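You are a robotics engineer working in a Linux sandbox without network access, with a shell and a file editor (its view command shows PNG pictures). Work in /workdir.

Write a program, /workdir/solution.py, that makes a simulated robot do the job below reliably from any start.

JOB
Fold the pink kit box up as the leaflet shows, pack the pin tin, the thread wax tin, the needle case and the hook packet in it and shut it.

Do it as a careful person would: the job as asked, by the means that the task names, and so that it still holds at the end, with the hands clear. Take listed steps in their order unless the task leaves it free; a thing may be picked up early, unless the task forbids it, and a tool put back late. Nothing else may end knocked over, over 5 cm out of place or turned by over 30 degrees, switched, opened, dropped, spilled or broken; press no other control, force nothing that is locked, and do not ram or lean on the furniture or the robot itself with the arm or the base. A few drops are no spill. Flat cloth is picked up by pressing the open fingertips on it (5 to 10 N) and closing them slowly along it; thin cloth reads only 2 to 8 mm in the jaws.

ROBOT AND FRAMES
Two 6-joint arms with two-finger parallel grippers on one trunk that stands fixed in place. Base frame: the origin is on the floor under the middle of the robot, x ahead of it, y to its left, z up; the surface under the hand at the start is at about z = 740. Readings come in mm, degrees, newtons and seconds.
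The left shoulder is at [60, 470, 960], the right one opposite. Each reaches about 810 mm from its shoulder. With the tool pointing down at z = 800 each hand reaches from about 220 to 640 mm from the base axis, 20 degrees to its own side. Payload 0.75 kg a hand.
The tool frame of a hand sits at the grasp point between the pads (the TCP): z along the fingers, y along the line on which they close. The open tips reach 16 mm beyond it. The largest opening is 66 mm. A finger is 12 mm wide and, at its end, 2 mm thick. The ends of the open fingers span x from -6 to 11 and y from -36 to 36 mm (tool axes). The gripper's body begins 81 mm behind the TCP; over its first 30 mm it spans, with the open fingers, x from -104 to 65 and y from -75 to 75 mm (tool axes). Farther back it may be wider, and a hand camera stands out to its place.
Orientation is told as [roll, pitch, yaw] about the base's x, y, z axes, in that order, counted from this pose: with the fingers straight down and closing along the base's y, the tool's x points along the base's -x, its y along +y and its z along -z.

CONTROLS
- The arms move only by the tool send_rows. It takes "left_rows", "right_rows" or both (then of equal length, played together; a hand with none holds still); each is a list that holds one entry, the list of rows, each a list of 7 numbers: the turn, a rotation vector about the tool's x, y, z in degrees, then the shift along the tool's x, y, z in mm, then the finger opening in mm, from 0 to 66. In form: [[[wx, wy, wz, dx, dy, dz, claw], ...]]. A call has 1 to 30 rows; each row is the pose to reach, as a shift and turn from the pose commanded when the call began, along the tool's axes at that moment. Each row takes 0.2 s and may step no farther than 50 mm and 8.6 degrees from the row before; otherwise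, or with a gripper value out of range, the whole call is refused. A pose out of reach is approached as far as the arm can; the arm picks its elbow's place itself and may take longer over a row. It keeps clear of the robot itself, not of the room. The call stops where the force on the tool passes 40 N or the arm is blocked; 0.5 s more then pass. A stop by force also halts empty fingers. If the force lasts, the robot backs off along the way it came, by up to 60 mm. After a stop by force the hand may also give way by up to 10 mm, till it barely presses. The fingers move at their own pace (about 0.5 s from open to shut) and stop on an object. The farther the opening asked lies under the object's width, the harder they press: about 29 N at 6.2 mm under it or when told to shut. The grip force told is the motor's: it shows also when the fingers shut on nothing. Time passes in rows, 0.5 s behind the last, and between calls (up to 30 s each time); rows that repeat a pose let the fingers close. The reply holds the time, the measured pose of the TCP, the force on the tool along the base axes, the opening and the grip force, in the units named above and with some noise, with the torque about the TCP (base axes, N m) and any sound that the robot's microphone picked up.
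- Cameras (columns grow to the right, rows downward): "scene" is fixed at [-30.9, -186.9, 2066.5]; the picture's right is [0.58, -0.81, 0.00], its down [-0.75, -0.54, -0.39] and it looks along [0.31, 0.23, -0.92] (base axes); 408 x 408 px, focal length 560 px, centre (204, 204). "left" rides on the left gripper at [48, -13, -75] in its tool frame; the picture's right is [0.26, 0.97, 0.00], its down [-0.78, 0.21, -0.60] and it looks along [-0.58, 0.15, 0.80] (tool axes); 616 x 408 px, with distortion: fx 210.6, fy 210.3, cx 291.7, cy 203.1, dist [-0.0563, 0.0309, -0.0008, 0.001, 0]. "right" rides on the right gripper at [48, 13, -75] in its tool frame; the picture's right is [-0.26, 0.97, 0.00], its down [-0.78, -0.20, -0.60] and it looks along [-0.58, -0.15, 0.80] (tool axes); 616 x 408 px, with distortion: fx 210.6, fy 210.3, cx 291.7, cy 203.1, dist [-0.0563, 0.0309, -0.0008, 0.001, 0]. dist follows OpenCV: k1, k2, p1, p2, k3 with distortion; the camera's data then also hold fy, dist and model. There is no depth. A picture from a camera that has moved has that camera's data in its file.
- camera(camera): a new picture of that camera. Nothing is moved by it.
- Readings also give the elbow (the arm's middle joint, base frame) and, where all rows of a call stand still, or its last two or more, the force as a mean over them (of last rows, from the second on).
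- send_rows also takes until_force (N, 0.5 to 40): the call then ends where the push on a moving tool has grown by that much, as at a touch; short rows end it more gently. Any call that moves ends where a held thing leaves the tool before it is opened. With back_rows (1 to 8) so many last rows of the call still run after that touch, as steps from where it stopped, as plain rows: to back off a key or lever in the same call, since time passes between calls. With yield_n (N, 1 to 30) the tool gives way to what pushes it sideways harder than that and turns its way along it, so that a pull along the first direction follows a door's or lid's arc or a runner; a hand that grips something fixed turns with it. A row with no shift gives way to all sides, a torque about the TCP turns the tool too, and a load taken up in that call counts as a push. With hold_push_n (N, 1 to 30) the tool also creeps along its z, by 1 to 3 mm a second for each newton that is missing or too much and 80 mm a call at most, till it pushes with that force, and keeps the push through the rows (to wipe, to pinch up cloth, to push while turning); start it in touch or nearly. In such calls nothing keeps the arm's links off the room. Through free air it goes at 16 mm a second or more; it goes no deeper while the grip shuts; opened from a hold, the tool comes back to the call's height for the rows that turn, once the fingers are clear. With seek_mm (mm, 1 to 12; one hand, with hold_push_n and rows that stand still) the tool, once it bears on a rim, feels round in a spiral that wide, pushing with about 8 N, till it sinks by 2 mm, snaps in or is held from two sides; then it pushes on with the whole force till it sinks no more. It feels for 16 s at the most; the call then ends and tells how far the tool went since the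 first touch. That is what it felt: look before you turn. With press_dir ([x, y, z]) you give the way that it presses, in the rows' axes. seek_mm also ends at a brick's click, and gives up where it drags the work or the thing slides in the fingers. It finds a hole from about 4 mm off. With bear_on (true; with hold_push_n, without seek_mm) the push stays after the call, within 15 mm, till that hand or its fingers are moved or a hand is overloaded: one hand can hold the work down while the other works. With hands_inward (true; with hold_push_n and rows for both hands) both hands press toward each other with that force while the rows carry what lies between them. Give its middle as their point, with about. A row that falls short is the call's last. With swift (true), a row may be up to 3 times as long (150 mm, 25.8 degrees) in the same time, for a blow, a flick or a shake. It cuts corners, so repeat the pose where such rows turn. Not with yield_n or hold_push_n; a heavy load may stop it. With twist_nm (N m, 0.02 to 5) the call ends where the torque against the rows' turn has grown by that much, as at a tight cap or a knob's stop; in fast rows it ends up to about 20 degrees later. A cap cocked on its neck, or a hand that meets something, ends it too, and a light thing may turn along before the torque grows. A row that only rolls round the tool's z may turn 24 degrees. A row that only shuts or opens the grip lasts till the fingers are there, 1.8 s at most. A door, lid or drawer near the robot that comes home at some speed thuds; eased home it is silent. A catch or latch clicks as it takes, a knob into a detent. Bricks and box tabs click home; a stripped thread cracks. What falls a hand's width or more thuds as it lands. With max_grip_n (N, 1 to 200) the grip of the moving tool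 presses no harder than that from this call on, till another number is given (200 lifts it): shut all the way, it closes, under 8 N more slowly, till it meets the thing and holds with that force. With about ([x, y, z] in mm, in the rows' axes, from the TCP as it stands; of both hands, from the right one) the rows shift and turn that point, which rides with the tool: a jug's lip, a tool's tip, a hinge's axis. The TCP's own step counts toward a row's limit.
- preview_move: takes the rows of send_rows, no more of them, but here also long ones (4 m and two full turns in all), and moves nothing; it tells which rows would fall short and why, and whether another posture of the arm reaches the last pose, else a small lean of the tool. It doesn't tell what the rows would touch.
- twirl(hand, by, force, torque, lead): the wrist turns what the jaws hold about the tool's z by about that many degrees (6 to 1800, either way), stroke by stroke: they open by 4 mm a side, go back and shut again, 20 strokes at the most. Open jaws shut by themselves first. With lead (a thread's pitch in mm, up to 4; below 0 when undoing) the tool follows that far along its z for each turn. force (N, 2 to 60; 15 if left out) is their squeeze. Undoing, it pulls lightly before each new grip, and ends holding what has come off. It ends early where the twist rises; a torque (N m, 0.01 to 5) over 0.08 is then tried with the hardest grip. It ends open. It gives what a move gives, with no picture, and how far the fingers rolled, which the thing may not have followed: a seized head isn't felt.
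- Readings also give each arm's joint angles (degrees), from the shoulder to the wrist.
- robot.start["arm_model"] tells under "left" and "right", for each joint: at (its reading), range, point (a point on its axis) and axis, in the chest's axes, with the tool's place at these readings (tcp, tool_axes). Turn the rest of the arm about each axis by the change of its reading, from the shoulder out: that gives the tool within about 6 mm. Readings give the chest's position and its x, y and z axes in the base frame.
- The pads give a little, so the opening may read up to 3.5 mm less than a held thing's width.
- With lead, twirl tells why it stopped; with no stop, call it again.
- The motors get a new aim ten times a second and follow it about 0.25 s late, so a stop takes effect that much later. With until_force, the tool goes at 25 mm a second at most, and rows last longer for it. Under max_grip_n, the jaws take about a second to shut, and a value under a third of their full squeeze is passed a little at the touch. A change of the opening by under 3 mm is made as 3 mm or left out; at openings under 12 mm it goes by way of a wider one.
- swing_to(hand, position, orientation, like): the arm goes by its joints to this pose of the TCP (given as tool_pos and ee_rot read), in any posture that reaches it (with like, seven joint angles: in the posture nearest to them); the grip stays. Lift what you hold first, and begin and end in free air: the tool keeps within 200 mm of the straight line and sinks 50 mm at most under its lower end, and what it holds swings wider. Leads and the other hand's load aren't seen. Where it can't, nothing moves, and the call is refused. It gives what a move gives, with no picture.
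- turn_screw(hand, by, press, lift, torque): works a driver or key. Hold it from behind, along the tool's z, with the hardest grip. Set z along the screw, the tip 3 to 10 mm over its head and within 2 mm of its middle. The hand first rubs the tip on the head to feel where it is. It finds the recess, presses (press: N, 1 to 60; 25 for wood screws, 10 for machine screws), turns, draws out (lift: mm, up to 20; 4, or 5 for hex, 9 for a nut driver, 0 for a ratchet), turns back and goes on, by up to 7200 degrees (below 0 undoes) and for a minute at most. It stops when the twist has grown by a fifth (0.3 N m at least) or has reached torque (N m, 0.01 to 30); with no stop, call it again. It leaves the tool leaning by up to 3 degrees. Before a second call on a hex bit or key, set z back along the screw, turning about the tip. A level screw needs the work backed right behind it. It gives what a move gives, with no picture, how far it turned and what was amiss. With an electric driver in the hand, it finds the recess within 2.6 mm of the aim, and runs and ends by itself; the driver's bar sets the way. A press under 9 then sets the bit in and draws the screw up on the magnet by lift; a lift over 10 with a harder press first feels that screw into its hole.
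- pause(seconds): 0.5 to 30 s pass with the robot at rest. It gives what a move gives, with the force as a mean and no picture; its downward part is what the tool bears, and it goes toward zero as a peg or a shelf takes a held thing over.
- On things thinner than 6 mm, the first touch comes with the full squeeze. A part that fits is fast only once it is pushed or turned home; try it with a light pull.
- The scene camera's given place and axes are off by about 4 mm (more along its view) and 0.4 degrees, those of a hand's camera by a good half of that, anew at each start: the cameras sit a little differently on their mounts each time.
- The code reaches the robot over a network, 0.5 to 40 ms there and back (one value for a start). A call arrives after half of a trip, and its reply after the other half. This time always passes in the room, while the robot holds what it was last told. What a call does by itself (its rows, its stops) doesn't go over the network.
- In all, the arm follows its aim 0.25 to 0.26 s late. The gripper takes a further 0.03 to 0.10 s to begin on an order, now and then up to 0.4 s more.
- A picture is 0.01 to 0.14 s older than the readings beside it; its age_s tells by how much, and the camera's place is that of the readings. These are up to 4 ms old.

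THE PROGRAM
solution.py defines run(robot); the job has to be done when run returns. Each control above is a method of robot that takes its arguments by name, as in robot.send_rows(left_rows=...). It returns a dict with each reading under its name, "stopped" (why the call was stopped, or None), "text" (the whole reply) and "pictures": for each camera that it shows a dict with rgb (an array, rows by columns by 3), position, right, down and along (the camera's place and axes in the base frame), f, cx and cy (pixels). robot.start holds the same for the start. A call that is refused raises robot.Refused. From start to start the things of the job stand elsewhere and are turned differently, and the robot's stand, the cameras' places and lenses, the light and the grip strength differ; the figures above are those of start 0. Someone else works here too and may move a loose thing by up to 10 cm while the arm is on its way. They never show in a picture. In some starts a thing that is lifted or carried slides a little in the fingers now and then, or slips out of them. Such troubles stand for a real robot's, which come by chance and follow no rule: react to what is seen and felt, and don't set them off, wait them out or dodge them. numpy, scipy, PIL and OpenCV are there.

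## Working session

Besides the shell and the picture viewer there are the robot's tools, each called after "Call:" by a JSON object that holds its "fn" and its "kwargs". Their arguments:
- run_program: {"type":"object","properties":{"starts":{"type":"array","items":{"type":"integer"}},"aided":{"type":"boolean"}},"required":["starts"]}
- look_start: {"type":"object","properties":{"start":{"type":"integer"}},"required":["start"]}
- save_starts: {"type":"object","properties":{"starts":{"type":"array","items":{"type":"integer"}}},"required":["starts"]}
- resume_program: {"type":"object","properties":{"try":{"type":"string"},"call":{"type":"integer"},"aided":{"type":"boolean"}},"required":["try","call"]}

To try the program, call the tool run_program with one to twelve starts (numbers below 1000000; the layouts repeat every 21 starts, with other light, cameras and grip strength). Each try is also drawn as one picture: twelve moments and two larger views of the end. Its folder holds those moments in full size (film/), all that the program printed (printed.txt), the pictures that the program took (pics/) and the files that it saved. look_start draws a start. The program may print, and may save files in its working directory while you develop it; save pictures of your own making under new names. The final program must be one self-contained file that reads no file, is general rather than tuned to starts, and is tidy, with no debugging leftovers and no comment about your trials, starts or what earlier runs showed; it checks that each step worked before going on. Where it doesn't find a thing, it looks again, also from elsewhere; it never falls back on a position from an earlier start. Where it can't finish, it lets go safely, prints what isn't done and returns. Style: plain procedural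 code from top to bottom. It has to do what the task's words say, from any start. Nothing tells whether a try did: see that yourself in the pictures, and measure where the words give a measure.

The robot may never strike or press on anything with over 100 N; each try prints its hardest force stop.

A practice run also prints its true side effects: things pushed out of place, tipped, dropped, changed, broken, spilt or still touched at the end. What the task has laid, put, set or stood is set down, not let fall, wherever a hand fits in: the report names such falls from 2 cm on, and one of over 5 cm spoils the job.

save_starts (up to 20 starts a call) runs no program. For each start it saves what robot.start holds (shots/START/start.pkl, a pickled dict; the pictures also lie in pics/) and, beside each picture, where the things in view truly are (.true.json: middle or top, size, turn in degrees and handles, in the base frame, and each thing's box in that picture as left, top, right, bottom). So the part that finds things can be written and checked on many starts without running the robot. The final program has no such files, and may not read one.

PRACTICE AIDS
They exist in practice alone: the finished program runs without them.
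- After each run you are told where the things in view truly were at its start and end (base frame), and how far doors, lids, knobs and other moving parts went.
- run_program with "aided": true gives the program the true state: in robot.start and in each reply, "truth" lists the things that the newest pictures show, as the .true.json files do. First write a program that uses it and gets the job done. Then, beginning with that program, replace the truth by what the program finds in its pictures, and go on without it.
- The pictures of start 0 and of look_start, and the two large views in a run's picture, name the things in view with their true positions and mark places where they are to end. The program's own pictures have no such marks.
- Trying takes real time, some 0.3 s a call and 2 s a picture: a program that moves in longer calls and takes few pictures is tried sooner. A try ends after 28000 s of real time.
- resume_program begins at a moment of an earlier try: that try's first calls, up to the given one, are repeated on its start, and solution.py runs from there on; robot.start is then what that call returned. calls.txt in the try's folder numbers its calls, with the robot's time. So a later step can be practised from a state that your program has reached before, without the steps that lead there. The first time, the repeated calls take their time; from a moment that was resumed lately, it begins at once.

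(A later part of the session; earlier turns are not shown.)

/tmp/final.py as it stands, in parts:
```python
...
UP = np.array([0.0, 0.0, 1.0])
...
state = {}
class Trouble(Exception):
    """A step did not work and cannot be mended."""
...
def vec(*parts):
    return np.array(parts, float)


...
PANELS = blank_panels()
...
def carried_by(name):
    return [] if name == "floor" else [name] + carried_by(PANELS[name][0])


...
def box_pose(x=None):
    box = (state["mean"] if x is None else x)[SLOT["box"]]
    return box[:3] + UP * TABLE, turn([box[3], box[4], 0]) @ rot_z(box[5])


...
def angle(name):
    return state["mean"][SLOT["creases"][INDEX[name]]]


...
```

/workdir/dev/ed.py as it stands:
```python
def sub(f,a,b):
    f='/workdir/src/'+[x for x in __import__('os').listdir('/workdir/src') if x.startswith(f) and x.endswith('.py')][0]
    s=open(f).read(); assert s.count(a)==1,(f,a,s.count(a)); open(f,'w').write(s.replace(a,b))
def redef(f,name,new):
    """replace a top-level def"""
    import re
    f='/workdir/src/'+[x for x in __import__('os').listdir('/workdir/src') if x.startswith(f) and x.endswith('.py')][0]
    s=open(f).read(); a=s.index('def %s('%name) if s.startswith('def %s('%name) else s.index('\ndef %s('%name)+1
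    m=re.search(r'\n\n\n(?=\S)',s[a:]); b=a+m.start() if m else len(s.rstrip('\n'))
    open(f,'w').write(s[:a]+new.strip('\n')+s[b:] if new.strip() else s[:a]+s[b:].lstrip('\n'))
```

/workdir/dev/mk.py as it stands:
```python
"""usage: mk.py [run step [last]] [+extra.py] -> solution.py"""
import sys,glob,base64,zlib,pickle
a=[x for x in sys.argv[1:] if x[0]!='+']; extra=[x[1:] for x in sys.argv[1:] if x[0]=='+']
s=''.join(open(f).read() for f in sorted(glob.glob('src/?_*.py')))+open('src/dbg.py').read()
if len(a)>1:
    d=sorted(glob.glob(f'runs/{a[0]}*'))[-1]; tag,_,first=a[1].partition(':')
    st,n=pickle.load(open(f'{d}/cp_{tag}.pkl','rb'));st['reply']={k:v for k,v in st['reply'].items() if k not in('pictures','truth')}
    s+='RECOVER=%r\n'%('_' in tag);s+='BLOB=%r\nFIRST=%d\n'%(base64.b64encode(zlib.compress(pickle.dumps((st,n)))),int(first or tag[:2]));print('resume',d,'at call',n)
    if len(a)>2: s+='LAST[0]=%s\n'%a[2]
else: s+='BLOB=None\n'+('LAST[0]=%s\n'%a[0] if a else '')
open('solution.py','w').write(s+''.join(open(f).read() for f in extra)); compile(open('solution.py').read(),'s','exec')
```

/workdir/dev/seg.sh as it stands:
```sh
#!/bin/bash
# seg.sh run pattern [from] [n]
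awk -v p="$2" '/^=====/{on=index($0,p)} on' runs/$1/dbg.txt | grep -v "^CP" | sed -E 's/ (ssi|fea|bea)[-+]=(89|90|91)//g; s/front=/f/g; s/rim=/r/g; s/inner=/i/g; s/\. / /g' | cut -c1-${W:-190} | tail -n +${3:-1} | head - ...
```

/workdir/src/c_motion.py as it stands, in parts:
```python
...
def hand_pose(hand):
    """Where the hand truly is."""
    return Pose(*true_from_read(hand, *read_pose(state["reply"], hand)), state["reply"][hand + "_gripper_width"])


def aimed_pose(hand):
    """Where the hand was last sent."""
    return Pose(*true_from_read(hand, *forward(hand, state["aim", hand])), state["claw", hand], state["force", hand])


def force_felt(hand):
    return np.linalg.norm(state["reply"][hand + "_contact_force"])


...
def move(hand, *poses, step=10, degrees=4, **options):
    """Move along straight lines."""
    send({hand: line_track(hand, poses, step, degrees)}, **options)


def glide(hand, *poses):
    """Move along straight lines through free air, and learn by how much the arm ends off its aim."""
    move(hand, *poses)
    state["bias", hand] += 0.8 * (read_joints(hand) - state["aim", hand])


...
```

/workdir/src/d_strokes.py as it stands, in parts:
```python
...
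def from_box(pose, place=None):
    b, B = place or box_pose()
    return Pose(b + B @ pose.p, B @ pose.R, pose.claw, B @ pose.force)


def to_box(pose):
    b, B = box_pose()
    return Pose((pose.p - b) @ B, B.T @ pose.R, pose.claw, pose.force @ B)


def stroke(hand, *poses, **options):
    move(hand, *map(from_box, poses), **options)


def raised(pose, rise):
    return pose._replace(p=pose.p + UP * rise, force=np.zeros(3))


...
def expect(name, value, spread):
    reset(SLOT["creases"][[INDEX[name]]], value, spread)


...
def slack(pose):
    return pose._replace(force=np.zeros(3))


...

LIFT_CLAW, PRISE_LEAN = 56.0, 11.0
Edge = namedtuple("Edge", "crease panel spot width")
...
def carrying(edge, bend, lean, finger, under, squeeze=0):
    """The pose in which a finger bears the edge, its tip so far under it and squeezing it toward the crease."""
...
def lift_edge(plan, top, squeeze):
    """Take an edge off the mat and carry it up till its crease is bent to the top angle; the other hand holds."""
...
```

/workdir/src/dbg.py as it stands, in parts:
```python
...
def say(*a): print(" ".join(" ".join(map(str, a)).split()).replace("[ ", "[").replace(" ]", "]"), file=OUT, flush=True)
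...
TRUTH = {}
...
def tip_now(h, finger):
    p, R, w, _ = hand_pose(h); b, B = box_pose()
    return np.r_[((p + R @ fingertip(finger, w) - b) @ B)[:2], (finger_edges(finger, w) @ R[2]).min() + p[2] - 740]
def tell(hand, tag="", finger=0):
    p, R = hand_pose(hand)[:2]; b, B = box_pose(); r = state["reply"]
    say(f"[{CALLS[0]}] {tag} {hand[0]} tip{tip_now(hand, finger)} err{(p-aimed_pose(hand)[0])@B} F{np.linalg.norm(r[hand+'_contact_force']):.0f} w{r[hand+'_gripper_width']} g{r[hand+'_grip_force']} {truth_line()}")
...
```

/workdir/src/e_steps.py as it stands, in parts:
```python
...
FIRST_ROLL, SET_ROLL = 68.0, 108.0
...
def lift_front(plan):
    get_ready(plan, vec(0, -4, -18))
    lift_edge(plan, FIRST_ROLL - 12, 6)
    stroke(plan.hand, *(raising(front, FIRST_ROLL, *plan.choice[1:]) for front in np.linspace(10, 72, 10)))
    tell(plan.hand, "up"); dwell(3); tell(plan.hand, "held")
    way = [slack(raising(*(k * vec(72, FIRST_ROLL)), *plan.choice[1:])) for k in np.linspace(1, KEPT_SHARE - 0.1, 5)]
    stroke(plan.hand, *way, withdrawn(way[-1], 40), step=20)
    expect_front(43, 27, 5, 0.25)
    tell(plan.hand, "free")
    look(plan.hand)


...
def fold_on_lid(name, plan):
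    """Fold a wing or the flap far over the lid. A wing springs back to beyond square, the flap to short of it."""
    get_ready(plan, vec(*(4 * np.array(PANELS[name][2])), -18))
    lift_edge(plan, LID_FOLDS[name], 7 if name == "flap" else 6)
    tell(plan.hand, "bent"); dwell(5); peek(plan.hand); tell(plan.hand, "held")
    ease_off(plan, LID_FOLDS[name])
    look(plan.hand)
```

```bash
cd /workdir && W=165 dev/seg.sh 083_start46 "lid's flap" 1 22 | grep -v "^thing"; echo; W=165 dev/seg.sh 083_start77 "lid's flap" 1 150 | grep -vE "^thing|find_box" | head -64 | sed -E 's/ w5[0-9.]+//; s/approached as far as the arm can//'
```

```text
===== fold the lid's flap in 0
PLAN 10/13 r ((0, 292.2), 25, -1) hold [0 140] l35
[331] look left 0.98/298 EST [374 26.7 204.2] lid=1 TRUE (381,14,48,-156,t41) flap=1
[335] look right 0.99/392 EST [374 27.4 204.2] lid=1 TRUE (382,13,48,-156,t41) flap=1
[338] push 0 r tip[-1.9 290.2 0.4] err[-1.9 -2.5 0.7] F10 w57.2 g0.9 (382,13,48,-156,t41) flap=1
[339] push 10.0 r tip[-0.5 289.7 -1.1] err[-0.8 -0.3 -0.7] F17 w56.8 g6.3 (382,13,48,-156,t41)
[340] push 12.0 r tip[-0.5 289.8 -1.] err[-0.8 -0.1 -0.6] F18 w57.2 g6.7 (382,13,48,-156,t41)
[341] push 14.0 r tip[-0.5 289.6 -1.1] err[-0.8 -0.3 -0.5] F20 w57.6 g8.9 (382,13,48,-156,t41)
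[342] prised r tip[8.4 244.5 14.1] err[7.8 -32 -9.7] F9 w54.8 g0.1 (382,14,48,-156,t41)
[343] more r tip[9.9 242.2 20.9] err[9.3 -32.4 -11.1] F8 w54.8 g0.0 (382,14,48,-156,t41)
[345] look right 0.99/424 EST [374.9 30 204.1] lid=-1 flap=1 TRUE (382,14,48,-156,t41)
[348] push 0 r tip[-1.8 291.7 -0.3] err[-1.7 0 -0.2] F6 w55.2 g1.0 (382,14,48,-156,t41)
[349] push 11.0 r tip[-0.2 291.2 -1.] err[-0.3 -1.2 -0.5] F16 w56.8 g6.3 (382,14,48,-156,t41)
[350] push 13.0 r tip[-0.1 291.1 -0.9] err[-0.4 -0.2 -0.4] F18 w57.2 g7.7 (382,14,48,-156,t41)
[351] push 15.0 r tip[-0 290.9 -0.8] err[-0.3 -0.1 -0.3] F21 w57.2 g8.6 (382,14,48,-156,t41)
[352] prised r tip[8.8 244.5 12.8] err[8.3 -33.8 -10.9] F13 w55.6 g0.0 (382,14,48,-156,t41)
[353] more r tip[10.6 242.4 20.5] err[10 -34 -12.5] F8 w55.6 g0.2 (382,14,48,-156,t41)
[355] look right 0.99/420 EST [375.2 30.5 204.] lid=-1 flap=1 TRUE (382,14,48,-156,t41)
[358] push 0 r tip[-0.8 291.3 -0.3] err[-0.6 -0.7 0.1] F3 w56.0 g0.9 (382,14,48,-156,t41)
[359] push 12.0 r tip[1.3 291.1 -0.7] err[0.9 -1 -0.1] F17 w57.8 g6.9 (382,14,48,-156,t41)
[360] push 14.0 r tip[1.4 291 -0.6] err[1 -0.3 0.] F19 w58.2 g8.7 (382,14,48,-156,t41)
[361] push 16.0 r tip[1.4 290.9 -0.6] err[1.1 -0.2 0.1] F24 w58.6 g9.8 (382,14,48,-156,t41)

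===== fold the lid's flap in 0
PLAN 11/15 r ((0, 292.2), 25, -1) hold [0 140] l35
[468] look left 0.96/470 EST [371 29.8 205.6] TRUE (372,18,48,-154,t41)
[472] look right 0.99/423 EST [371.5 30.2 205.3] TRUE (373,17,48,-154,t41)
[475] push 0 r tip[-1.4 292.6 1.1] err[-1.5 0.9 1.3] F7 g1.2 (373,17,48,-154,t41)
[476] push 10.0 r tip[-0.5 291.9 -0.2] err[-0.8 -1.3 0.2] F16 g6.5 (373,17,48,-154,t41)
[477] push 12.0 r tip[-0.6 291.8 -0.1] err[-0.8 -0.4 0.5] F20 g8.5 (373,17,48,-154,t41)
[478] prised r tip[4.4 249.9 16.4] err[4.2 -29.6 -7.4] F15 g0.0 (373,18,48,-154,t41)
[479] more r tip[6.8 248.2 21.1] err[6.4 -29.3 -8.3] F8 g0.1 (373,18,48,-154,t41)
[481] look right 1.00/405 EST [373.4 30.6 205.] lid=-1 flap=2 TRUE (373,18,48,-154,t41)
[484] push 0 r tip[-2 290.7 2.1] err[-2 -1.4 2.4] F8 g0.6 (373,18,48,-154,t41)
[485] push 11.0 r tip[-2.5 276.1 2.3] err[-2.6 -14.2 3.4] F13 g1.1 (373,18,48,-154,t41)
[486] push 13.0 r tip[-0.8 252.6 2.5] err[-0.8 -23.2 3.9] F14 g1.3 (373,18,48,-154,t41)
[487] push 15.0 r tip[0.6 223.9 2.3] err[0.5 -28.5 3.8] F13 g0.9 (373,18,48,-154,t41)
[488] push 17.0 r tip[2.3 196.6 2.1] err[1.6 -26.4 3.6] F19 g0.1 (373,18,48,-154,t41)
[489] prised r tip[7.8 197.2 6.1] err[5.5 -14.6 -17.9] F20 g0.0 (373,18,48,-154,t41)
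[490] more r tip[11.7 197.5 16.6] err[9.6 -12.6 -24.] F22 g0.1 (373,18,48,-154,t41)
[492] look right 0.99/408 EST [374 30.6 204.8] lid=-1 flap=2 TRUE (373,18,48,-154,t41)
[495] push 0 r tip[-3.5 287 2.7] err[-3.2 -5 3.] F2 g0.2 (373,18,48,-154,t41)
[496] push 12.0 r tip[-3.2 266 2.2] err[-3.2 -20.6 3.3] F16 g1.9 (373,18,48,-154,t41)
[497] push 14.0 r tip[-1 241.1 2.] err[-1.1 -24.7 3.3] F14 g1.3 (373,18,48,-154,t41)
[498] push 16.0 r tip[2.1 205.9 2.3] err[2.1 -34.7 3.9] F14 g0.7 (373,18,48,-154,t41)
[499] push 18.0 r tip[1.2 193.6 3.3] err[0.6 -10.7 4.2] F36 g0.1 (373,18,48,-154,t41)
[500] right hand out of reach, : row 6 (row 6: the arm would meet the other arm; short by 5.0 mm and 0.0 degrees)
MISHAP the arm fell short
===== fold the lid's flap in 1
[502] left hand out of reach, : row 1 (row 1: the arm would meet the other arm; short by 12.0 mm and 1.0 degrees)
MISHAP the arm fell short
===== fold the lid's flap in 2
[504] left hand out of reach, : row 1 (row 1: the arm would meet the other arm; short by 7.0 mm and 1.0 degrees)
MISHAP the arm fell short
===== fold the lid's flap in 3
PLAN 25/25 r (('side', 1), ((112, -25), array([-1., 0.]), -1))
[519] look right 1.00/105 EST [345.4 64.1 208.] TRUE (346,53,46,-151,t39)
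[525] look right 1.00/132 EST [364.9 33.4 206.2] TRUE (364,22,47,-153,t39)
PLAN 12/16 r ((0, 292.2), 20, -1) hold [0 140] l35
[529] look left 0.97/450 EST [365.3 32.6 206.1] TRUE (364,22,47,-153,t39)
[533] look right 0.99/422 EST [365.2 32.8 206.] TRUE (365,21,47,-153,t39)
[536] push 0 r tip[-1.9 290 2.3] err[-2 -1.5 2.5] F5 g0.2 (365,21,47,-153,t39)
[537] push 10.0 r tip[-2.7 274.2 2.5] err[-2.7 -15.5 3.3] F12 g0.6 (365,21,47,-153,t39)
[538] push 12.0 r tip[-2.4 253.3 2.2] err[-2.4 -20.6 3.3] F15 g0.8 (365,21,47,-153,t39)
[539] push 14.0 r tip[-0.3 224.7 2.3] err[-0.5 -28.4 3.6] F14 g1.0 (365,21,47,-153,t39)
[540] push 16.0 r tip[1.4 199.8 2.2] err[1 -24.6 3.7] F18 g0.0 (365,21,47,-153,t39)
[541] prised r tip[8.1 199.6 7.2] err[6.2 -13.9 -16.8] F17 g0.0 (365,21,47,-153,t39)
[542] more r tip[11.9 199.4 15.3] err[9.8 -12.9 -23.9] F20 g0.0 (365,21,47,-153,t39)
[544] look right 0.99/421 EST [366 32.7 206.1] lid=-1 flap=1 TRUE (365,21,47,-153,t39)
[547] push 0 r tip[-2.5 291.7 1.2] err[-2.4 -1 1.6] F4 g1.3 (365,21,47,-153,t39)
[548] push 11.0 r tip[-2.7 291.1 0.3] err[-2.9 -0.3 0.7] F16 g6.4 (365,21,47,-153,t39)
[549] push 13.0 r tip[-2.7 291.1 -0.] err[-3.1 -0.4 0.5] F21 g8.1 (365,21,47,-153,t39)
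[550] prised r tip[7 246.6 13.6] err[6.5 -32 -10.2] F8 g0.0 (365,21,47,-153,t39)
[551] more r tip[8 245 20.5] err[7.4 -31.6 -11.8] F7 g0.0 (365,21,47,-153,t39)
[553] look right 0.99/413 EST [366.5 33 206.] lid=-1 flap=1 TRUE (365,21,47,-153,t39)
[556] push 0 r tip[-1.3 291.8 1.] err[-1.5 -0.4 1.2] F3 g1.2 (365,21,47,-153,t39)
[557] push 12.0 r tip[-1.4 291.1 0.4] err[-1.7 -1.6 1.1] F17 g8.0 (365,21,47,-153,t39)
[558] push 14.0 r tip[-1.6 291 -0.1] err[-2.1 -0.3 0.7] F22 g9.3 (365,21,47,-153,t39)
[559] prised r tip[4.9 245.4 15.5] err[4.7 -32.4 -8.1] F14 g0.0 (365,21,47,-153,t39)
[560] more r tip[8.3 241.3 18.9] err[7.8 -34.5 -11.1] F6 g0.1 (365,21,47,-153,t39)
[562] look right 0.99/412 EST [366.3 32.8 206.] lid=-1 flap=2 TRUE (365,21,47,-153,t39)
MISHAP the edge slips off the finger
===== fold the lid's flap in 4
PLAN 11/15 r ((0, 292.2), 20, -1) hold [0 140] l35
[578] look left 0.95/455 EST [365.5 30.5 206.1] TRUE (366,21,47,-153,t39)
[582] look right 0.99/416 EST [366.2 31.1 206.1] TRUE (367,20,47,-153,t39)
[585] push 0 r tip[-1.6 292 1.3] err[-1.8 -0.7 1.6] F7 g1.3 (367,20,47,-153,t39) flap=1
```

```bash
cd /workdir && cat > /tmp/x.py <<'E'
def trial(hand, edge, finger, lean, push, down, top, n, extra=0, ramp=True):
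    for name in ("lid", "flap"): expect(name, 0, 1)
    out, at = vec(*PANELS[edge.crease][2], 0), carrying(edge, 0, lean, finger, 0)
    outside = at._replace(p=at.p + 8 * out)
    glide(hand, from_box(raised(outside, 12)))
    stroke(hand, raised(outside, 5), outside._replace(force=-5 * UP), step=6)
    stroke(hand, outside._replace(force=-3 * UP), at._replace(p=at.p + 4 * out, force=-3 * UP - out), at._replace(force=-4.5 * UP - 2 * out), step=3)
    z0 = tip_now(hand, finger)
    depth = (at.p - to_box(hand_pose(hand)).p) @ out + extra
    stroke(hand, at._replace(p=at.p - depth * out, force=-down * UP - push * out), step=3)
    z1 = tip_now(hand, finger); g = state["reply"][hand + "_grip_force"]; F = force_felt(hand); res = []
    arc = [carrying(edge, bend, lean, finger, 0, push) for bend in np.linspace(0, top, n)]
    way = [pose._replace(p=pose.p - (depth + k / 4 * 13 / (n - 1) * top / 39) * out) for k, pose in enumerate(arc)]
    stroke(hand, *way, step=5)
    fl = TRUTH["pink kit box lid flap"]["now"]; z2 = tip_now(hand, finger)
    say(f"T lean{lean} push{push} down{down} n{n} x{extra}: {z0} {z1} g{g} F{F:.0f} -> flap {fl:.0f} {z2} g{state['reply'][hand + '_grip_force']}")
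    if z2[1] > 280: stroke(hand, *way[::-1], step=5); stroke(hand, slack(outside), raised(outside, 12))
    else: stroke(hand, raised(way[-1], 12), raised(outside, 20))
def prise_up(hand, edge, finger, squeeze):
    for v in [(11, 14, 3, 15, 6), (11, 10, 3, 15, 6), (11, 18, 3, 15, 6), (11, 12, 4, 15, 6, 3), (11, 14, 3, 15, 12), (11, 14, 0, 15, 6),
              (18, 14, 3, 15, 6), (18, 10, 3, 15, 6), (5, 14, 3, 15, 6), (5, 10, 3, 15, 6), (25, 14, 3, 15, 6), (25, 10, 3, 15, 6), (11, 7, 3, 15, 6), (11, 14, 7, 15, 6)]:
        trial(hand, edge, finger, *v)
    raise Trouble("dev")
E
python3 dev/mk.py 083_start46 11 12 +/tmp/x.py
```

```text
resume runs/083_start46 at call 329
```

Call:
{"fn": "resume_program", "kwargs": {"try": "083_start46", "call": 329, "aided": true}}

```text
start 46: the program ran to its end; ended at 840 s after 114 calls; force stops 0; side effects: none; picture: runs/084_start46/film.png
truly, at the start (base frame, mm): pink kit box middle [392.0, -108.0, 741.0], turned -177.0 degrees; pin tin middle [544.0, 319.0, 757.0], turned -87.0 degrees; pink kit box inside top [392.0, -109.0, 743.0], turned -177.0 degrees; thread wax tin middle [548.0, 239.0, 757.0], turned -87.0 degrees; needle case middle [471.0, 275.0, 757.0], turned -83.0 degrees; hook packet middle [398.0, 271.0, 757.0], turned -92.0 degrees; pink kit box front wall middle [386.0, -12.0, 741.0], turned to -0.0 degrees (shut 90.0, open 0.0); pink kit box wall top middle [385.0, 15.0, 741.0], turned to -0.0 degrees (shut 90.0, open 0.0); pink kit box inner wall middle [383.0, 42.0, 741.0], turned to -0.0 degrees (shut 90.0, open 0.0); pink kit box right front ear middle [266.0, -17.0, 741.0], turned to -0.0 degrees (shut 90.0, open 0.0); pink kit box right side middle [271.0,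 -115.0, 741.0], turned to 0.0 degrees (shut 90.0, open 0.0); pink kit box left front ear middle [507.0, -4.0, 741.0], turned to -0.0 degrees (shut 90.0, open 0.0); pink kit box back wall middle [397.0, -203.0, 741.0], turned to -0.0 degrees (shut 90.0, open 0.0); pink kit box left side middle [512.0, -101.0, 741.0], turned to 0.0 degrees (shut 90.0, open 0.0); pink kit box right back ear middle [277.0, -210.0, 741.0], turned to 0.0 degrees (shut 90.0, open 0.0); notions board middle [476.0, 275.0, 744.0], turned -87.0 degrees
truly, at the end (base frame, mm): pink kit box middle [381.0, 15.0, 788.0], turned -156.0 degrees; pin tin middle [544.0, 319.0, 757.0], turned -87.0 degrees; pink kit box inside top [382.0, 13.0, 788.0], turned -156.0 degrees; thread wax tin middle [548.0, 239.0, 757.0], turned -87.0 degrees; needle case middle [471.0, 275.0, 757.0], turned -83.0 degrees; hook packet middle [398.0, 271.0, 757.0], turned -92.0 degrees; pink kit box right lid wing middle [352.0, -187.0, 742.0], turned to 0.7 degrees (shut 90.0, open 0.0); notions board middle [476.0, 275.0, 744.0], turned -87.0 degrees; pink kit box front wall middle [365.0, 50.0, 854.0], turned to 89.6 degrees (shut 90.0, open 0.0); pink kit box inner wall middle [367.0, 44.0, 850.0], turned to 101.8 degrees (shut 90.0, open 0.0); pink kit box wall top middle [372.0, 33.0, 870.0], turned to 77.2 degrees (shut 90.0, open 0.0); pink kit box lid flap middle [486.0, -217.0, 744.0], turned to 7.5 degrees (shut 90.0, open 0.0); pink kit box right side middle [300.0, -39.0, 807.0], turned to 91.4 degrees (shut 90.0, open 0.0); pink kit box right back ear middle [346.0, -75.0, 761.0], turned to 87.8 degrees (shut 90.0, open 0.0); pink kit box lid middle [451.0, -138.0, 742.0], turned to -0.0 degrees (shut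 90.0, open 0.0); pink kit box left side middle [475.0, 41.0, 807.0], turned to 90.6 degrees (shut 90.0, open 0.0)
truly, parts that move: pink kit box front wall turns from 90 (shut) to 0 (open) degrees: -0 at the start, -2.7 to 90.6 on the way, 89.6 at the end; pink kit box wall top turns from 90 (shut) to 0 (open) degrees: -0 at the start, -0 to 89.1 on the way, 77.2 at the end; pink kit box inner wall turns from 90 (shut) to 0 (open) degrees: -0 at the start, -0 to 138.8 on the way, 101.8 at the end; pink kit box right front ear turns from 90 (shut) to 0 (open) degrees: -0 at the start, -12.5 to 141.7 on the way, 89.6 at the end; pink kit box right side turns from 90 (shut) to 0 (open) degrees: 0 at the start, 0 to 140.5 on the way, 91.4 at the end; pink kit box left front ear turns from 90 (shut) to 0 (open) degrees: -0 at the start, -2.3 to 141.4 on the way, 89.6 at the end; pink kit box back wall turns from 90 (shut) to 0 (open) degrees: -0 at the start, -0.6 to 90.7 on the way, 40.8 at the end; pink kit box left side turns from 90 (shut) to 0 (open) degrees: 0 at the start, 0 to 135.5 on the way, 90.6 at the end
STOP dev
```

```bash
cd /workdir && grep -E "^T |MISHAP|PLAN" runs/084_start46/dbg.txt | cut -c1-150
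```

```text
PLAN 10/13 r ((0, 292.2), 25, -1) hold [0 140] l35
T lean11 push14 down3 n6 x0: [1.3 293.8 -1.8] [1.6 289.9 -0.5] g8.7 F16 -> flap 9 [1.9 289.4 3.8] g9.0
T lean11 push10 down3 n6 x0: [-1.5 289.8 0.1] [-1.4 289.6 1.4] g6.2 F14 -> flap -0 [-1.4 258.2 14.4] g0.0
T lean11 push18 down3 n6 x0: [-1.2 289.9 -1.4] [-0.6 289. -0.7] g11.8 F22 -> flap 12 [-0.1 288.5 6.6] g11.7
T lean11 push12 down4 n6 x3: [-0.6 289.5 -1.7] [-0.3 288.8 -1.6] g8.0 F17 -> flap 14 [-0.3 287.7 7.8] g8.6
T lean11 push14 down3 n12 x0: [0.4 288.9 -1.4] [0.3 288.5 0.7] g8.7 F20 -> flap 15 [0.2 287.2 9.] g9.6
T lean11 push14 down0 n6 x0: [-1. 288.8 0.7] [-0.4 288. 2.4] g9.6 F22 -> flap 0 [0.6 247.6 16.6] g0.1
T lean18 push14 down3 n6 x0: [1.4 293. -1.9] [2.2 288.1 -1.4] g7.1 F15 -> flap 10 [1.9 287.6 5.4] g8.5
T lean18 push10 down3 n6 x0: [2.6 288.6 -2.] [2.8 288. -0.2] g6.8 F15 -> flap 14 [2.5 287.2 7.1] g7.2
T lean5 push14 down3 n6 x0: [2.6 288.5 -1.] [2.9 287.8 -0.8] g10.2 F19 -> flap 14 [2.4 287. 7.] g9.2
T lean5 push10 down3 n6 x0: [-1.5 288.3 1.4] [-1.2 287.4 3.5] g6.3 F15 -> flap 17 [-1.2 285.7 12.1] g6.3
T lean25 push14 down3 n6 x0: [1.8 302.5 -2.2] [2.8 287.2 -2.2] g4.9 F15 -> flap 15 [3. 286. 6.] g6.3
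T lean25 push10 down3 n6 x0: [0.4 298.1 -2.2] [2.1 287.6 0.2] g3.9 F13 -> flap 18 [1.8 286. 8.3] g4.0
T lean11 push7 down3 n6 x0: [-0.4 288.3 0.4] [-0.4 287.5 1.9] g4.0 F10 -> flap 19 [-0.2 286.1 9.9] g5.5
T lean11 push14 down7 n6 x0: [-1.6 288.1 0.9] [-0.4 287.4 -1.5] g8.0 F21 -> flap 22 [-0.4 285. 11.4] g9.1
```

```bash
cd /workdir && python3 - <<'E'
exec(open('/workdir/dev/ed.py').read())
redef('d_','prise_up','''
def feel_edge(hand, at, out, squeeze):
    """Slide a fingertip over the mat until the gripper's motor feels an edge. Tells how far in that was, and the push."""
    def depth():
        return (at.p - to_box(hand_pose(hand)).p) @ out

    def pushing(inward, down, push):
        return at._replace(p=at.p - inward * out, force=-down * UP - push * out)

    glide(hand, from_box(raised(pushing(-8, 0, 0), 12)))
    stroke(hand, raised(pushing(-8, 0, 0), 5), pushing(-8, 5, 0), step=6)
    stroke(hand, pushing(-8, 2.5, 0), pushing(-4, 2.5, 1), pushing(0, 4.5, 2), step=3)
    tell(hand, "push 0", -1 if (hand_pose(hand).R[:, 1] @ box_pose()[1] @ out) < 0 else 1)
    for push in squeeze + vec(3.5, 5.5, 7.5, 9.5):
        stroke(hand, pushing(depth(), squeeze - 2, push), step=3)
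        tell(hand, f"push {push}", -1 if (hand_pose(hand).R[:, 1] @ box_pose()[1] @ out) < 0 else 1)
        if state["reply"][hand + "_grip_force"] > squeeze or force_felt(hand) > 33 or depth() > OVER_EDGE:
            break
    return depth(), push


def prise_up(hand, edge, finger, squeeze):
    """Take an edge that lies on the mat up by friction, till its crease has a set."""
    for name in carried_by(edge.panel):
        if abs(angle(name)) < 12:
            expect(name, 0, 1)
    out, at = vec(*PANELS[edge.crease][2], 0), carrying(edge, 0, PRISE_LEAN, finger, 0)
    depth, push = feel_edge(hand, at, out, squeeze)
    arc = [carrying(edge, bend, PRISE_LEAN, finger, 0, push) for bend in np.linspace(0, 39, 14)]
    if depth < OVER_EDGE:
        stroke(hand, *(pose._replace(p=pose.p - (depth + k / 4) * out) for k, pose in enumerate(arc)), step=5)
        tell(hand, "prised", finger)
        lag = from_box(arc[-2]).p[2] - hand_pose(hand).p[2]
        if lag > 2 and state["reply"][hand + "_grip_force"] > 1:
            move(hand, aimed_pose(hand)._replace(p=aimed_pose(hand).p + lag * UP - 2 * box_pose()[1] @ out), step=3)
            tell(hand, "more", finger)
    stroke(hand, *(slack(pose._replace(p=pose.p + 4 * out)) for pose in arc[:5:-3]), raised(at._replace(p=at.p + 12 * out), 18))
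''')
sub('d_','LIFT_CLAW, PRISE_LEAN = 56.0, 11.0','LIFT_CLAW, PRISE_LEAN, OVER_EDGE = 56.0, 11.0, 8.0')
sub('e_','7 if name == "flap" else 6','8.5 if name == "flap" else 6')
sub('e_','lift_edge(plan, FIRST_ROLL - 12, 6)','lift_edge(plan, FIRST_ROLL - 12, 7.5)')
E
grep -n "lift_edge(" src/*.py | cut -c1-120; python3 dev/mk.py 083_start46 11 14
```

```text
src/d_strokes.py:292:def lift_edge(plan, top, squeeze):
src/e_steps.py:26:    lift_edge(plan, FULL_BEND, 6)
src/e_steps.py:113:    lift_edge(plan, FIRST_ROLL - 12, 7.5)
src/e_steps.py:467:    lift_edge(plan, LID_FOLDS[name], 8.5 if name == "flap" else 6)
resume runs/083_start46 at call 329
```

Call:
{"fn": "resume_program", "kwargs": {"try": "083_start46", "call": 329, "aided": true}}

```text
start 46: the program ran to its end; ended at 875 s after 93 calls; force stops 0; side effects: none; picture: runs/085_start46/film.png
truly, at the start (base frame, mm): pink kit box middle [392.0, -108.0, 741.0], turned -177.0 degrees; pin tin middle [544.0, 319.0, 757.0], turned -87.0 degrees; pink kit box inside top [392.0, -109.0, 743.0], turned -177.0 degrees; thread wax tin middle [548.0, 239.0, 757.0], turned -87.0 degrees; needle case middle [471.0, 275.0, 757.0], turned -83.0 degrees; hook packet middle [398.0, 271.0, 757.0], turned -92.0 degrees; pink kit box front wall middle [386.0, -12.0, 741.0], turned to -0.0 degrees (shut 90.0, open 0.0); pink kit box wall top middle [385.0, 15.0, 741.0], turned to -0.0 degrees (shut 90.0, open 0.0); pink kit box inner wall middle [383.0, 42.0, 741.0], turned to -0.0 degrees (shut 90.0, open 0.0); pink kit box right front ear middle [266.0, -17.0, 741.0], turned to -0.0 degrees (shut 90.0, open 0.0); pink kit box right side middle [271.0, -115.0, 741.0], turned to 0.0 degrees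 (shut 90.0, open 0.0); pink kit box left front ear middle [507.0, -4.0, 741.0], turned to -0.0 degrees (shut 90.0, open 0.0); pink kit box back wall middle [397.0, -203.0, 741.0], turned to -0.0 degrees (shut 90.0, open 0.0); pink kit box left side middle [512.0, -101.0, 741.0], turned to 0.0 degrees (shut 90.0, open 0.0); pink kit box right back ear middle [277.0, -210.0, 741.0], turned to 0.0 degrees (shut 90.0, open 0.0); notions board middle [476.0, 275.0, 744.0], turned -87.0 degrees
truly, at the end (base frame, mm): pink kit box middle [318.0, -18.0, 788.0], turned -90.0 degrees; pin tin middle [544.0, 319.0, 757.0], turned -87.0 degrees; pink kit box inside top [321.0, -18.0, 788.0], turned -90.0 degrees; thread wax tin middle [548.0, 239.0, 757.0], turned -87.0 degrees; needle case middle [471.0, 275.0, 757.0], turned -83.0 degrees; hook packet middle [398.0, 271.0, 757.0], turned -92.0 degrees; pink kit box right side middle [334.0, -114.0, 806.0], turned to 91.4 degrees (shut 90.0, open 0.0); notions board middle [476.0, 275.0, 744.0], turned -87.0 degrees; pink kit box left side middle [334.0, 78.0, 806.0], turned to 90.7 degrees (shut 90.0, open 0.0); pink kit box wall top middle [298.0, -18.0, 870.0], turned to 77.2 degrees (shut 90.0, open 0.0); pink kit box front wall middle [280.0, -18.0, 853.0], turned to 89.6 degrees (shut 90.0, open 0.0); pink kit box right back ear middle [386.0, -87.0, 761.0], turned to 87.8 degrees (shut 90.0, open 0.0); pink kit box left back ear middle [387.0, 51.0, 761.0], turned to 87.0 degrees (shut 90.0, open 0.0); pink kit box right lid wing middle [491.0, -108.0, 760.0], turned to 95.0 degrees (shut 90.0, open 0.0); pink kit box left lid wing middle [490.0, 73.0, 760.0], turned to 94.6 degrees (shut 90.0, open 0.0)
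truly, parts that move: pink kit box front wall turns from 90 (shut) to 0 (open) degrees: -0 at the start, -0 to 89.6 on the way, 89.6 at the end; pink kit box wall top turns from 90 (shut) to 0 (open) degrees: -0 at the start, -0 to 77.2 on the way, 77.2 at the end; pink kit box inner wall turns from 90 (shut) to 0 (open) degrees: -0 at the start, -0 to 101.7 on the way, 101.7 at the end; pink kit box right front ear turns from 90 (shut) to 0 (open) degrees: -0 at the start, -0 to -0 on the way, -0 at the end; pink kit box right side turns from 90 (shut) to 0 (open) degrees: 0 at the start, 0 to 91.5 on the way, 91.4 at the end; pink kit box left front ear turns from 90 (shut) to 0 (open) degrees: -0 at the start, -0 to -0 on the way, -0 at the end; pink kit box back wall turns from 90 (shut) to 0 (open) degrees: -0 at the start, -0 to 41 on the way, 40.5 at the end; pink kit box left side turns from 90 (shut) to 0 (open) degrees: 0 at the start, 0 to 90.7 on the way, 90.7 at the end
STOP dev stop
```

```bash
cd /workdir && grep -E "\] (push|prised|more)|MISHAP" runs/085_start46/dbg.txt | sed -E 's/ w5[0-9.]+//' | cut -c1-130; python3 dev/mk.py 083_start77 11 12
```

```text
[338] push 0 r tip[1.3 294. -1.7] err[1.3 1.2 -1.5] F14 g0.8 (382,13,48,-156,t41) flap=1
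[339] push 12.0 r tip[2.2 290.2 -1.7] err[1.9 -3.1 -1.3] F22 g5.1 (382,13,48,-156,t41) flap=1
[340] push 14.0 r tip[2.2 289.9 -1.6] err[1.6 -0.5 -1.1] F23 g7.7 (382,13,48,-156,t41) flap=1
[341] push 16.0 r tip[2.2 289.9 -1.7] err[1.5 -0.3 -1.1] F25 g9.3 (382,13,48,-156,t41) flap=1
[342] prised r tip[2.9 285. 17.] err[2. 6. -7.4] F23 g8.6 (382,14,48,-156,t41) flap=29
[343] more r tip[5.6 254.3 21.] err[5.5 -21.7 -8.9] F12 g3.1 (382,14,48,-156,t41) flap=82
[373] push 0 l tip[-138.5 196.5 -0.6] err[-6.2 2. -0.7] F29 g2.9 (318,-18,48,-90,t41)
[374] push 9.5 l tip[-131. 193.8 -0.3] err[6.9 -1.1 0.2] F19 g2.3 (318,-18,48,-90,t41)
[375] push 11.5 l tip[-130.5 193.7 -0.5] err[1.1 -0.8 0.1] F33 g5.9 (318,-18,48,-90,t41)
[376] push 13.5 l tip[-130.4 193.8 -0.4] err[0.4 -0.6 0.1] F32 g8.2 (318,-18,48,-90,t41)
[377] prised l tip[-127.9 194.3 12.4] err[-8.3 0.2 -13.1] F36 g9.1 (318,-18,48,-90,t41) wwi-=19
[378] more l tip[-126.8 194.3 15.] err[-9.3 0.1 -22.] F19 g7.3 (318,-18,48,-90,t41) wwi-=23
[399] push 0 r tip[136.4 213.9 -1.5] err[4. -0.4 -1.5] F24 g3.1 (318,-18,48,-90,t41) wwi+=1
[400] push 9.5 r tip[129.4 211.8 -1.2] err[-6.7 -2.9 -0.5] F10 g3.3 (318,-18,48,-90,t41) wwi+=1
[401] push 11.5 r tip[129. 211.6 -1.2] err[-1. -2.5 -0.5] F31 g6.8 (318,-18,48,-90,t41) wwi+=1
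[402] prised r tip[125.8 212.1 14.3] err[7.5 -1.7 -11.] F37 g9.2 (318,-18,48,-90,t41) wwi+=24
[403] more r tip[118.2 211.3 23.4] err[2.5 -2.7 -11.4] F12 g4.4 (318,-18,48,-90,t41) wwi+=45
resume runs/083_start77 at call 466
```

```bash
cd /workdir; ls; ls dev src; wc -l src/*.py solution.py
```

```text
bak
dev
pics
runs
shots
solution.py
src
start0
view
dev:
base0.py
boards.pkl
cal0.py
cal1.py
common.py
e.py
e_closing_053.py
ed.py
final.py
kin.py
lib.py
load.py
lock.sh
mis.sh
mk.py
mock.py
old_close.py
plan1.py
prise.sh
rect.py
search.py
seg.sh
servo.py
shape.py
sheet.py
show.py
stiff.py
v0.py
views.py
x_probe.py
x_reseat.py
x_tip.py
x_trace.py

src:
a_head.py
b_vision.py
c_motion.py
d_strokes.py
dbg.py
e_steps.py
f_pack.py
g_close.py
h_run.py
   260 src/a_head.py
   435 src/b_vision.py
   271 src/c_motion.py
   443 src/d_strokes.py
   119 src/dbg.py
   470 src/e_steps.py
   117 src/f_pack.py
    89 src/g_close.py
   218 src/h_run.py
  2426 solution.py
  4848 total
```

```bash
cd /workdir; cat dev/mk.py dev/final.py; cat dev/prise.sh dev/mis.sh
```

```text
"""usage: mk.py [run step [last]] [+extra.py] -> solution.py"""
import sys,glob,base64,zlib,pickle
a=[x for x in sys.argv[1:] if x[0]!='+']; extra=[x[1:] for x in sys.argv[1:] if x[0]=='+']
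s=''.join(open(f).read() for f in sorted(glob.glob('src/?_*.py')))+open('src/dbg.py').read()
if len(a)>1:
    d=sorted(glob.glob(f'runs/{a[0]}*'))[-1]; tag,_,first=a[1].partition(':')
    st,n=pickle.load(open(f'{d}/cp_{tag}.pkl','rb'));st['reply']={k:v for k,v in st['reply'].items() if k not in('pictures','truth')}
    s+='RECOVER=%r\n'%('_' in tag);s+='BLOB=%r\nFIRST=%d\n'%(base64.b64encode(zlib.compress(pickle.dumps((st,n)))),int(first or tag[:2]));print('resume',d,'at call',n)
    if len(a)>2: s+='LAST[0]=%s\n'%a[2]
else: s+='BLOB=None\n'+('LAST[0]=%s\n'%a[0] if a else '')
open('solution.py','w').write(s+''.join(open(f).read() for f in extra)); compile(open('solution.py').read(),'s','exec')
"""src/*.py without the logging calls -> solution.py (or the given path)"""
import ast,glob,sys,re,builtins
src=''.join(open(f).read() for f in sorted(glob.glob('/workdir/src/?_*.py')))
DEV={'say','tell','peek','checkpoint'}
isdev=lambda n:isinstance(n,ast.Expr) and isinstance(n.value,ast.Call) and getattr(n.value.func,'id','') in DEV
lines=src.split('\n'); byline={}
for n in ast.walk(ast.parse(src)):
    if isinstance(n,ast.stmt) and not hasattr(n,'body'): byline.setdefault(n.lineno,[]).append(n)
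for no,ns in byline.items():
    if any(map(isdev,ns)):
        ns.sort(key=lambda n:n.col_offset); keep=[ast.get_source_segment(src,n) for n in ns if not isdev(n)]
        for k in range(no,max(n.end_lineno for n in ns)): lines[k]=None
        lines[no-1]='\n'.join(' '*ns[0].col_offset+k for k in keep) if keep else None
out='\n'.join(l for l in lines if l is not None)
tree=ast.parse(out)
names=[n for n in ast.walk(tree) if isinstance(n,ast.Name)]
loaded={n.id for n in names if isinstance(n.ctx,ast.Load)}
top=set()
for n in tree.body:
    if isinstance(n,(ast.FunctionDef,ast.ClassDef)): top.add(n.name)
    elif isinstance(n,(ast.Import,ast.ImportFrom)): top|={(a.asname or a.name) for a in n.names}
    else: top|={m.id for m in ast.walk(n) if isinstance(m,ast.Name) and isinstance(m.ctx,ast.Store)}
print('unused top:',sorted(top-loaded-{'run'}))
for f in tree.body:
    if isinstance(f,ast.FunctionDef):
        L={n.id for n in ast.walk(f) if isinstance(n,ast.Name) and isinstance(n.ctx,ast.Load)}
        S={n.id for n in ast.walk(f) if isinstance(n,ast.Name) and isinstance(n.ctx,ast.Store)}|{n.arg for n in ast.walk(f) if isinstance(n,ast.arg)}|{n.name for n in ast.walk(f) if isinstance(n,(ast.ExceptHandler,ast.FunctionDef)) and n.name and n is not f}
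        if S-L-{'_'}: print('unused in',f.name,S-L-{'_'})
        if L-S-top-set(dir(builtins)): print('UNDEFINED in',f.name,L-S-top-set(dir(builtins)))
print(len(out.split('\n')),'lines; over 130:',sum(len(l)>130 for l in out.split('\n')))
open(sys.argv[1] if len(sys.argv)>1 else '/workdir/solution.py','w').write(out)
#!/bin/bash
for d in runs/$1_start*; do echo -n "$(basename $d | cut -c10-): "; awk '/^=====/{s=$0; sub(/===== (fold the |raise the )?/,"",s); gsub(/lid.s |up|in | wall/,"",s); gsub(/left /,"l",s); gsub(/right /,"r",s); new=1} /\] (push|prised|more) /{if(new){printf " |%s",substr(s,1,5); new=0}; match($0,/ F[0-9]+/); f=substr($0,RSTART+2,RLENGTH-2); match($0,/ g[0-9]+/); g=substr($0,RSTART+2,RLENGTH-2); printf " %s%s/%s", ($2=="push"?($3=="0"?"s":""):substr($2,1,1)), f, g}' $d/dbg.txt; echo; done
#!/bin/bash
for d in runs/$1_start*; do echo "## $d"; awk '/^=====/{step=$0; sub(/ [0-9]$/,"",step)} /^MISHAP|^STOP/||(/^KNOCK/&&step!~/side up|raise the front/){print substr(step,7,32) " :: " substr($0,1,100)}' $d/dbg.txt | uniq -c | cut -c6-; done
```

Call:
{"fn": "resume_program", "kwargs": {"try": "083_start77", "call": 466, "aided": true}}

```text
start 77: the program ran to its end; ended at 950 s after 33 calls; force stops 0; side effects: none; picture: runs/086_start77/film.png
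truly, at the start (base frame, mm): pink kit box middle [400.0, -66.0, 741.0], turned -165.0 degrees; pin tin middle [528.0, 294.0, 757.0], turned -94.0 degrees; pink kit box inside top [401.0, -67.0, 743.0], turned -165.0 degrees; thread wax tin middle [523.0, 214.0, 757.0], turned -94.0 degrees; needle case middle [451.0, 259.0, 757.0], turned -90.0 degrees; hook packet middle [378.0, 263.0, 757.0], turned -99.0 degrees; pink kit box front wall middle [376.0, 27.0, 741.0], turned to -0.0 degrees (shut 90.0, open 0.0); pink kit box right side middle [284.0, -97.0, 741.0], turned to 0.0 degrees (shut 90.0, open 0.0); pink kit box right front ear middle [259.0, -3.0, 741.0], turned to -0.0 degrees (shut 90.0, open 0.0); pink kit box wall top middle [368.0, 53.0, 741.0], turned to -0.0 degrees (shut 90.0, open 0.0); pink kit box inner wall middle [361.0, 79.0, 741.0], turned to -0.0 degrees (shut 90.0, open 0.0); pink kit box back wall middle [425.0, -158.0, 741.0], turned to -0.0 degrees (shut 90.0, open 0.0); pink kit box right back ear middle [309.0, -189.0, 741.0], turned to 0.0 degrees (shut 90.0, open 0.0); pink kit box left side middle [517.0, -34.0, 741.0], turned to 0.0 degrees (shut 90.0, open 0.0); notions board middle [456.0, 258.0, 744.0], turned -94.0 degrees; pink kit box left front ear middle [491.0, 60.0, 741.0], turned to -0.0 degrees (shut 90.0, open 0.0)
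truly, at the end (base frame, mm): pink kit box middle [373.0, 18.0, 788.0], turned -154.0 degrees; pin tin middle [528.0, 294.0, 757.0], turned -94.0 degrees; pink kit box inside top [374.0, 16.0, 788.0], turned -154.0 degrees; thread wax tin middle [523.0, 214.0, 757.0], turned -94.0 degrees; needle case middle [451.0, 259.0, 757.0], turned -90.0 degrees; hook packet middle [378.0, 263.0, 757.0], turned -99.0 degrees; pink kit box right lid wing middle [348.0, -185.0, 742.0], turned to 0.3 degrees (shut 90.0, open 0.0); notions board middle [456.0, 258.0, 744.0], turned -94.0 degrees; pink kit box lid flap middle [478.0, -200.0, 760.0], turned to 71.2 degrees (shut 90.0, open 0.0); pink kit box front wall middle [357.0, 52.0, 854.0], turned to 89.4 degrees (shut 90.0, open 0.0); pink kit box inner wall middle [359.0, 47.0, 849.0], turned to 91.9 degrees (shut 90.0, open 0.0); pink kit box wall top middle [365.0, 36.0, 870.0], turned to 87.2 degrees (shut 90.0, open 0.0); pink kit box right side middle [293.0, -38.0, 807.0], turned to 90.5 degrees (shut 90.0, open 0.0); pink kit box right back ear middle [340.0, -74.0, 761.0], turned to 87.5 degrees (shut 90.0, open 0.0); pink kit box lid middle [446.0, -135.0, 742.0], turned to -0.0 degrees (shut 90.0, open 0.0); pink kit box back wall middle [407.0, -53.0, 741.0], turned to 40.8 degrees (shut 90.0, open 0.0)
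truly, parts that move: pink kit box front wall turns from 90 (shut) to 0 (open) degrees: -0 at the start, -1.1 to 90.5 on the way, 89.4 at the end; pink kit box right side turns from 90 (shut) to 0 (open) degrees: 0 at the start, 0 to 139.8 on the way, 90.5 at the end; pink kit box right front ear turns from 90 (shut) to 0 (open) degrees: -0 at the start, -10.9 to 142.1 on the way, 89.6 at the end; pink kit box wall top turns from 90 (shut) to 0 (open) degrees: -0 at the start, -0 to 97.5 on the way, 87.2 at the end; pink kit box inner wall turns from 90 (shut) to 0 (open) degrees: -0 at the start, -0 to 109.6 on the way, 91.9 at the end; pink kit box back wall turns from 90 (shut) to 0 (open) degrees: -0 at the start, -0.9 to 90.7 on the way, 40.8 at the end; pink kit box right back ear turns from 90 (shut) to 0 (open) degrees: 0 at the start, -10.9 to 152.7 on the way, 87.5 at the end; pink kit box left side turns from 90 (shut) to 0 (open) degrees: 0 at the start, 0 to 136.8 on the way, 89.2 at the end
STOP dev stop
```

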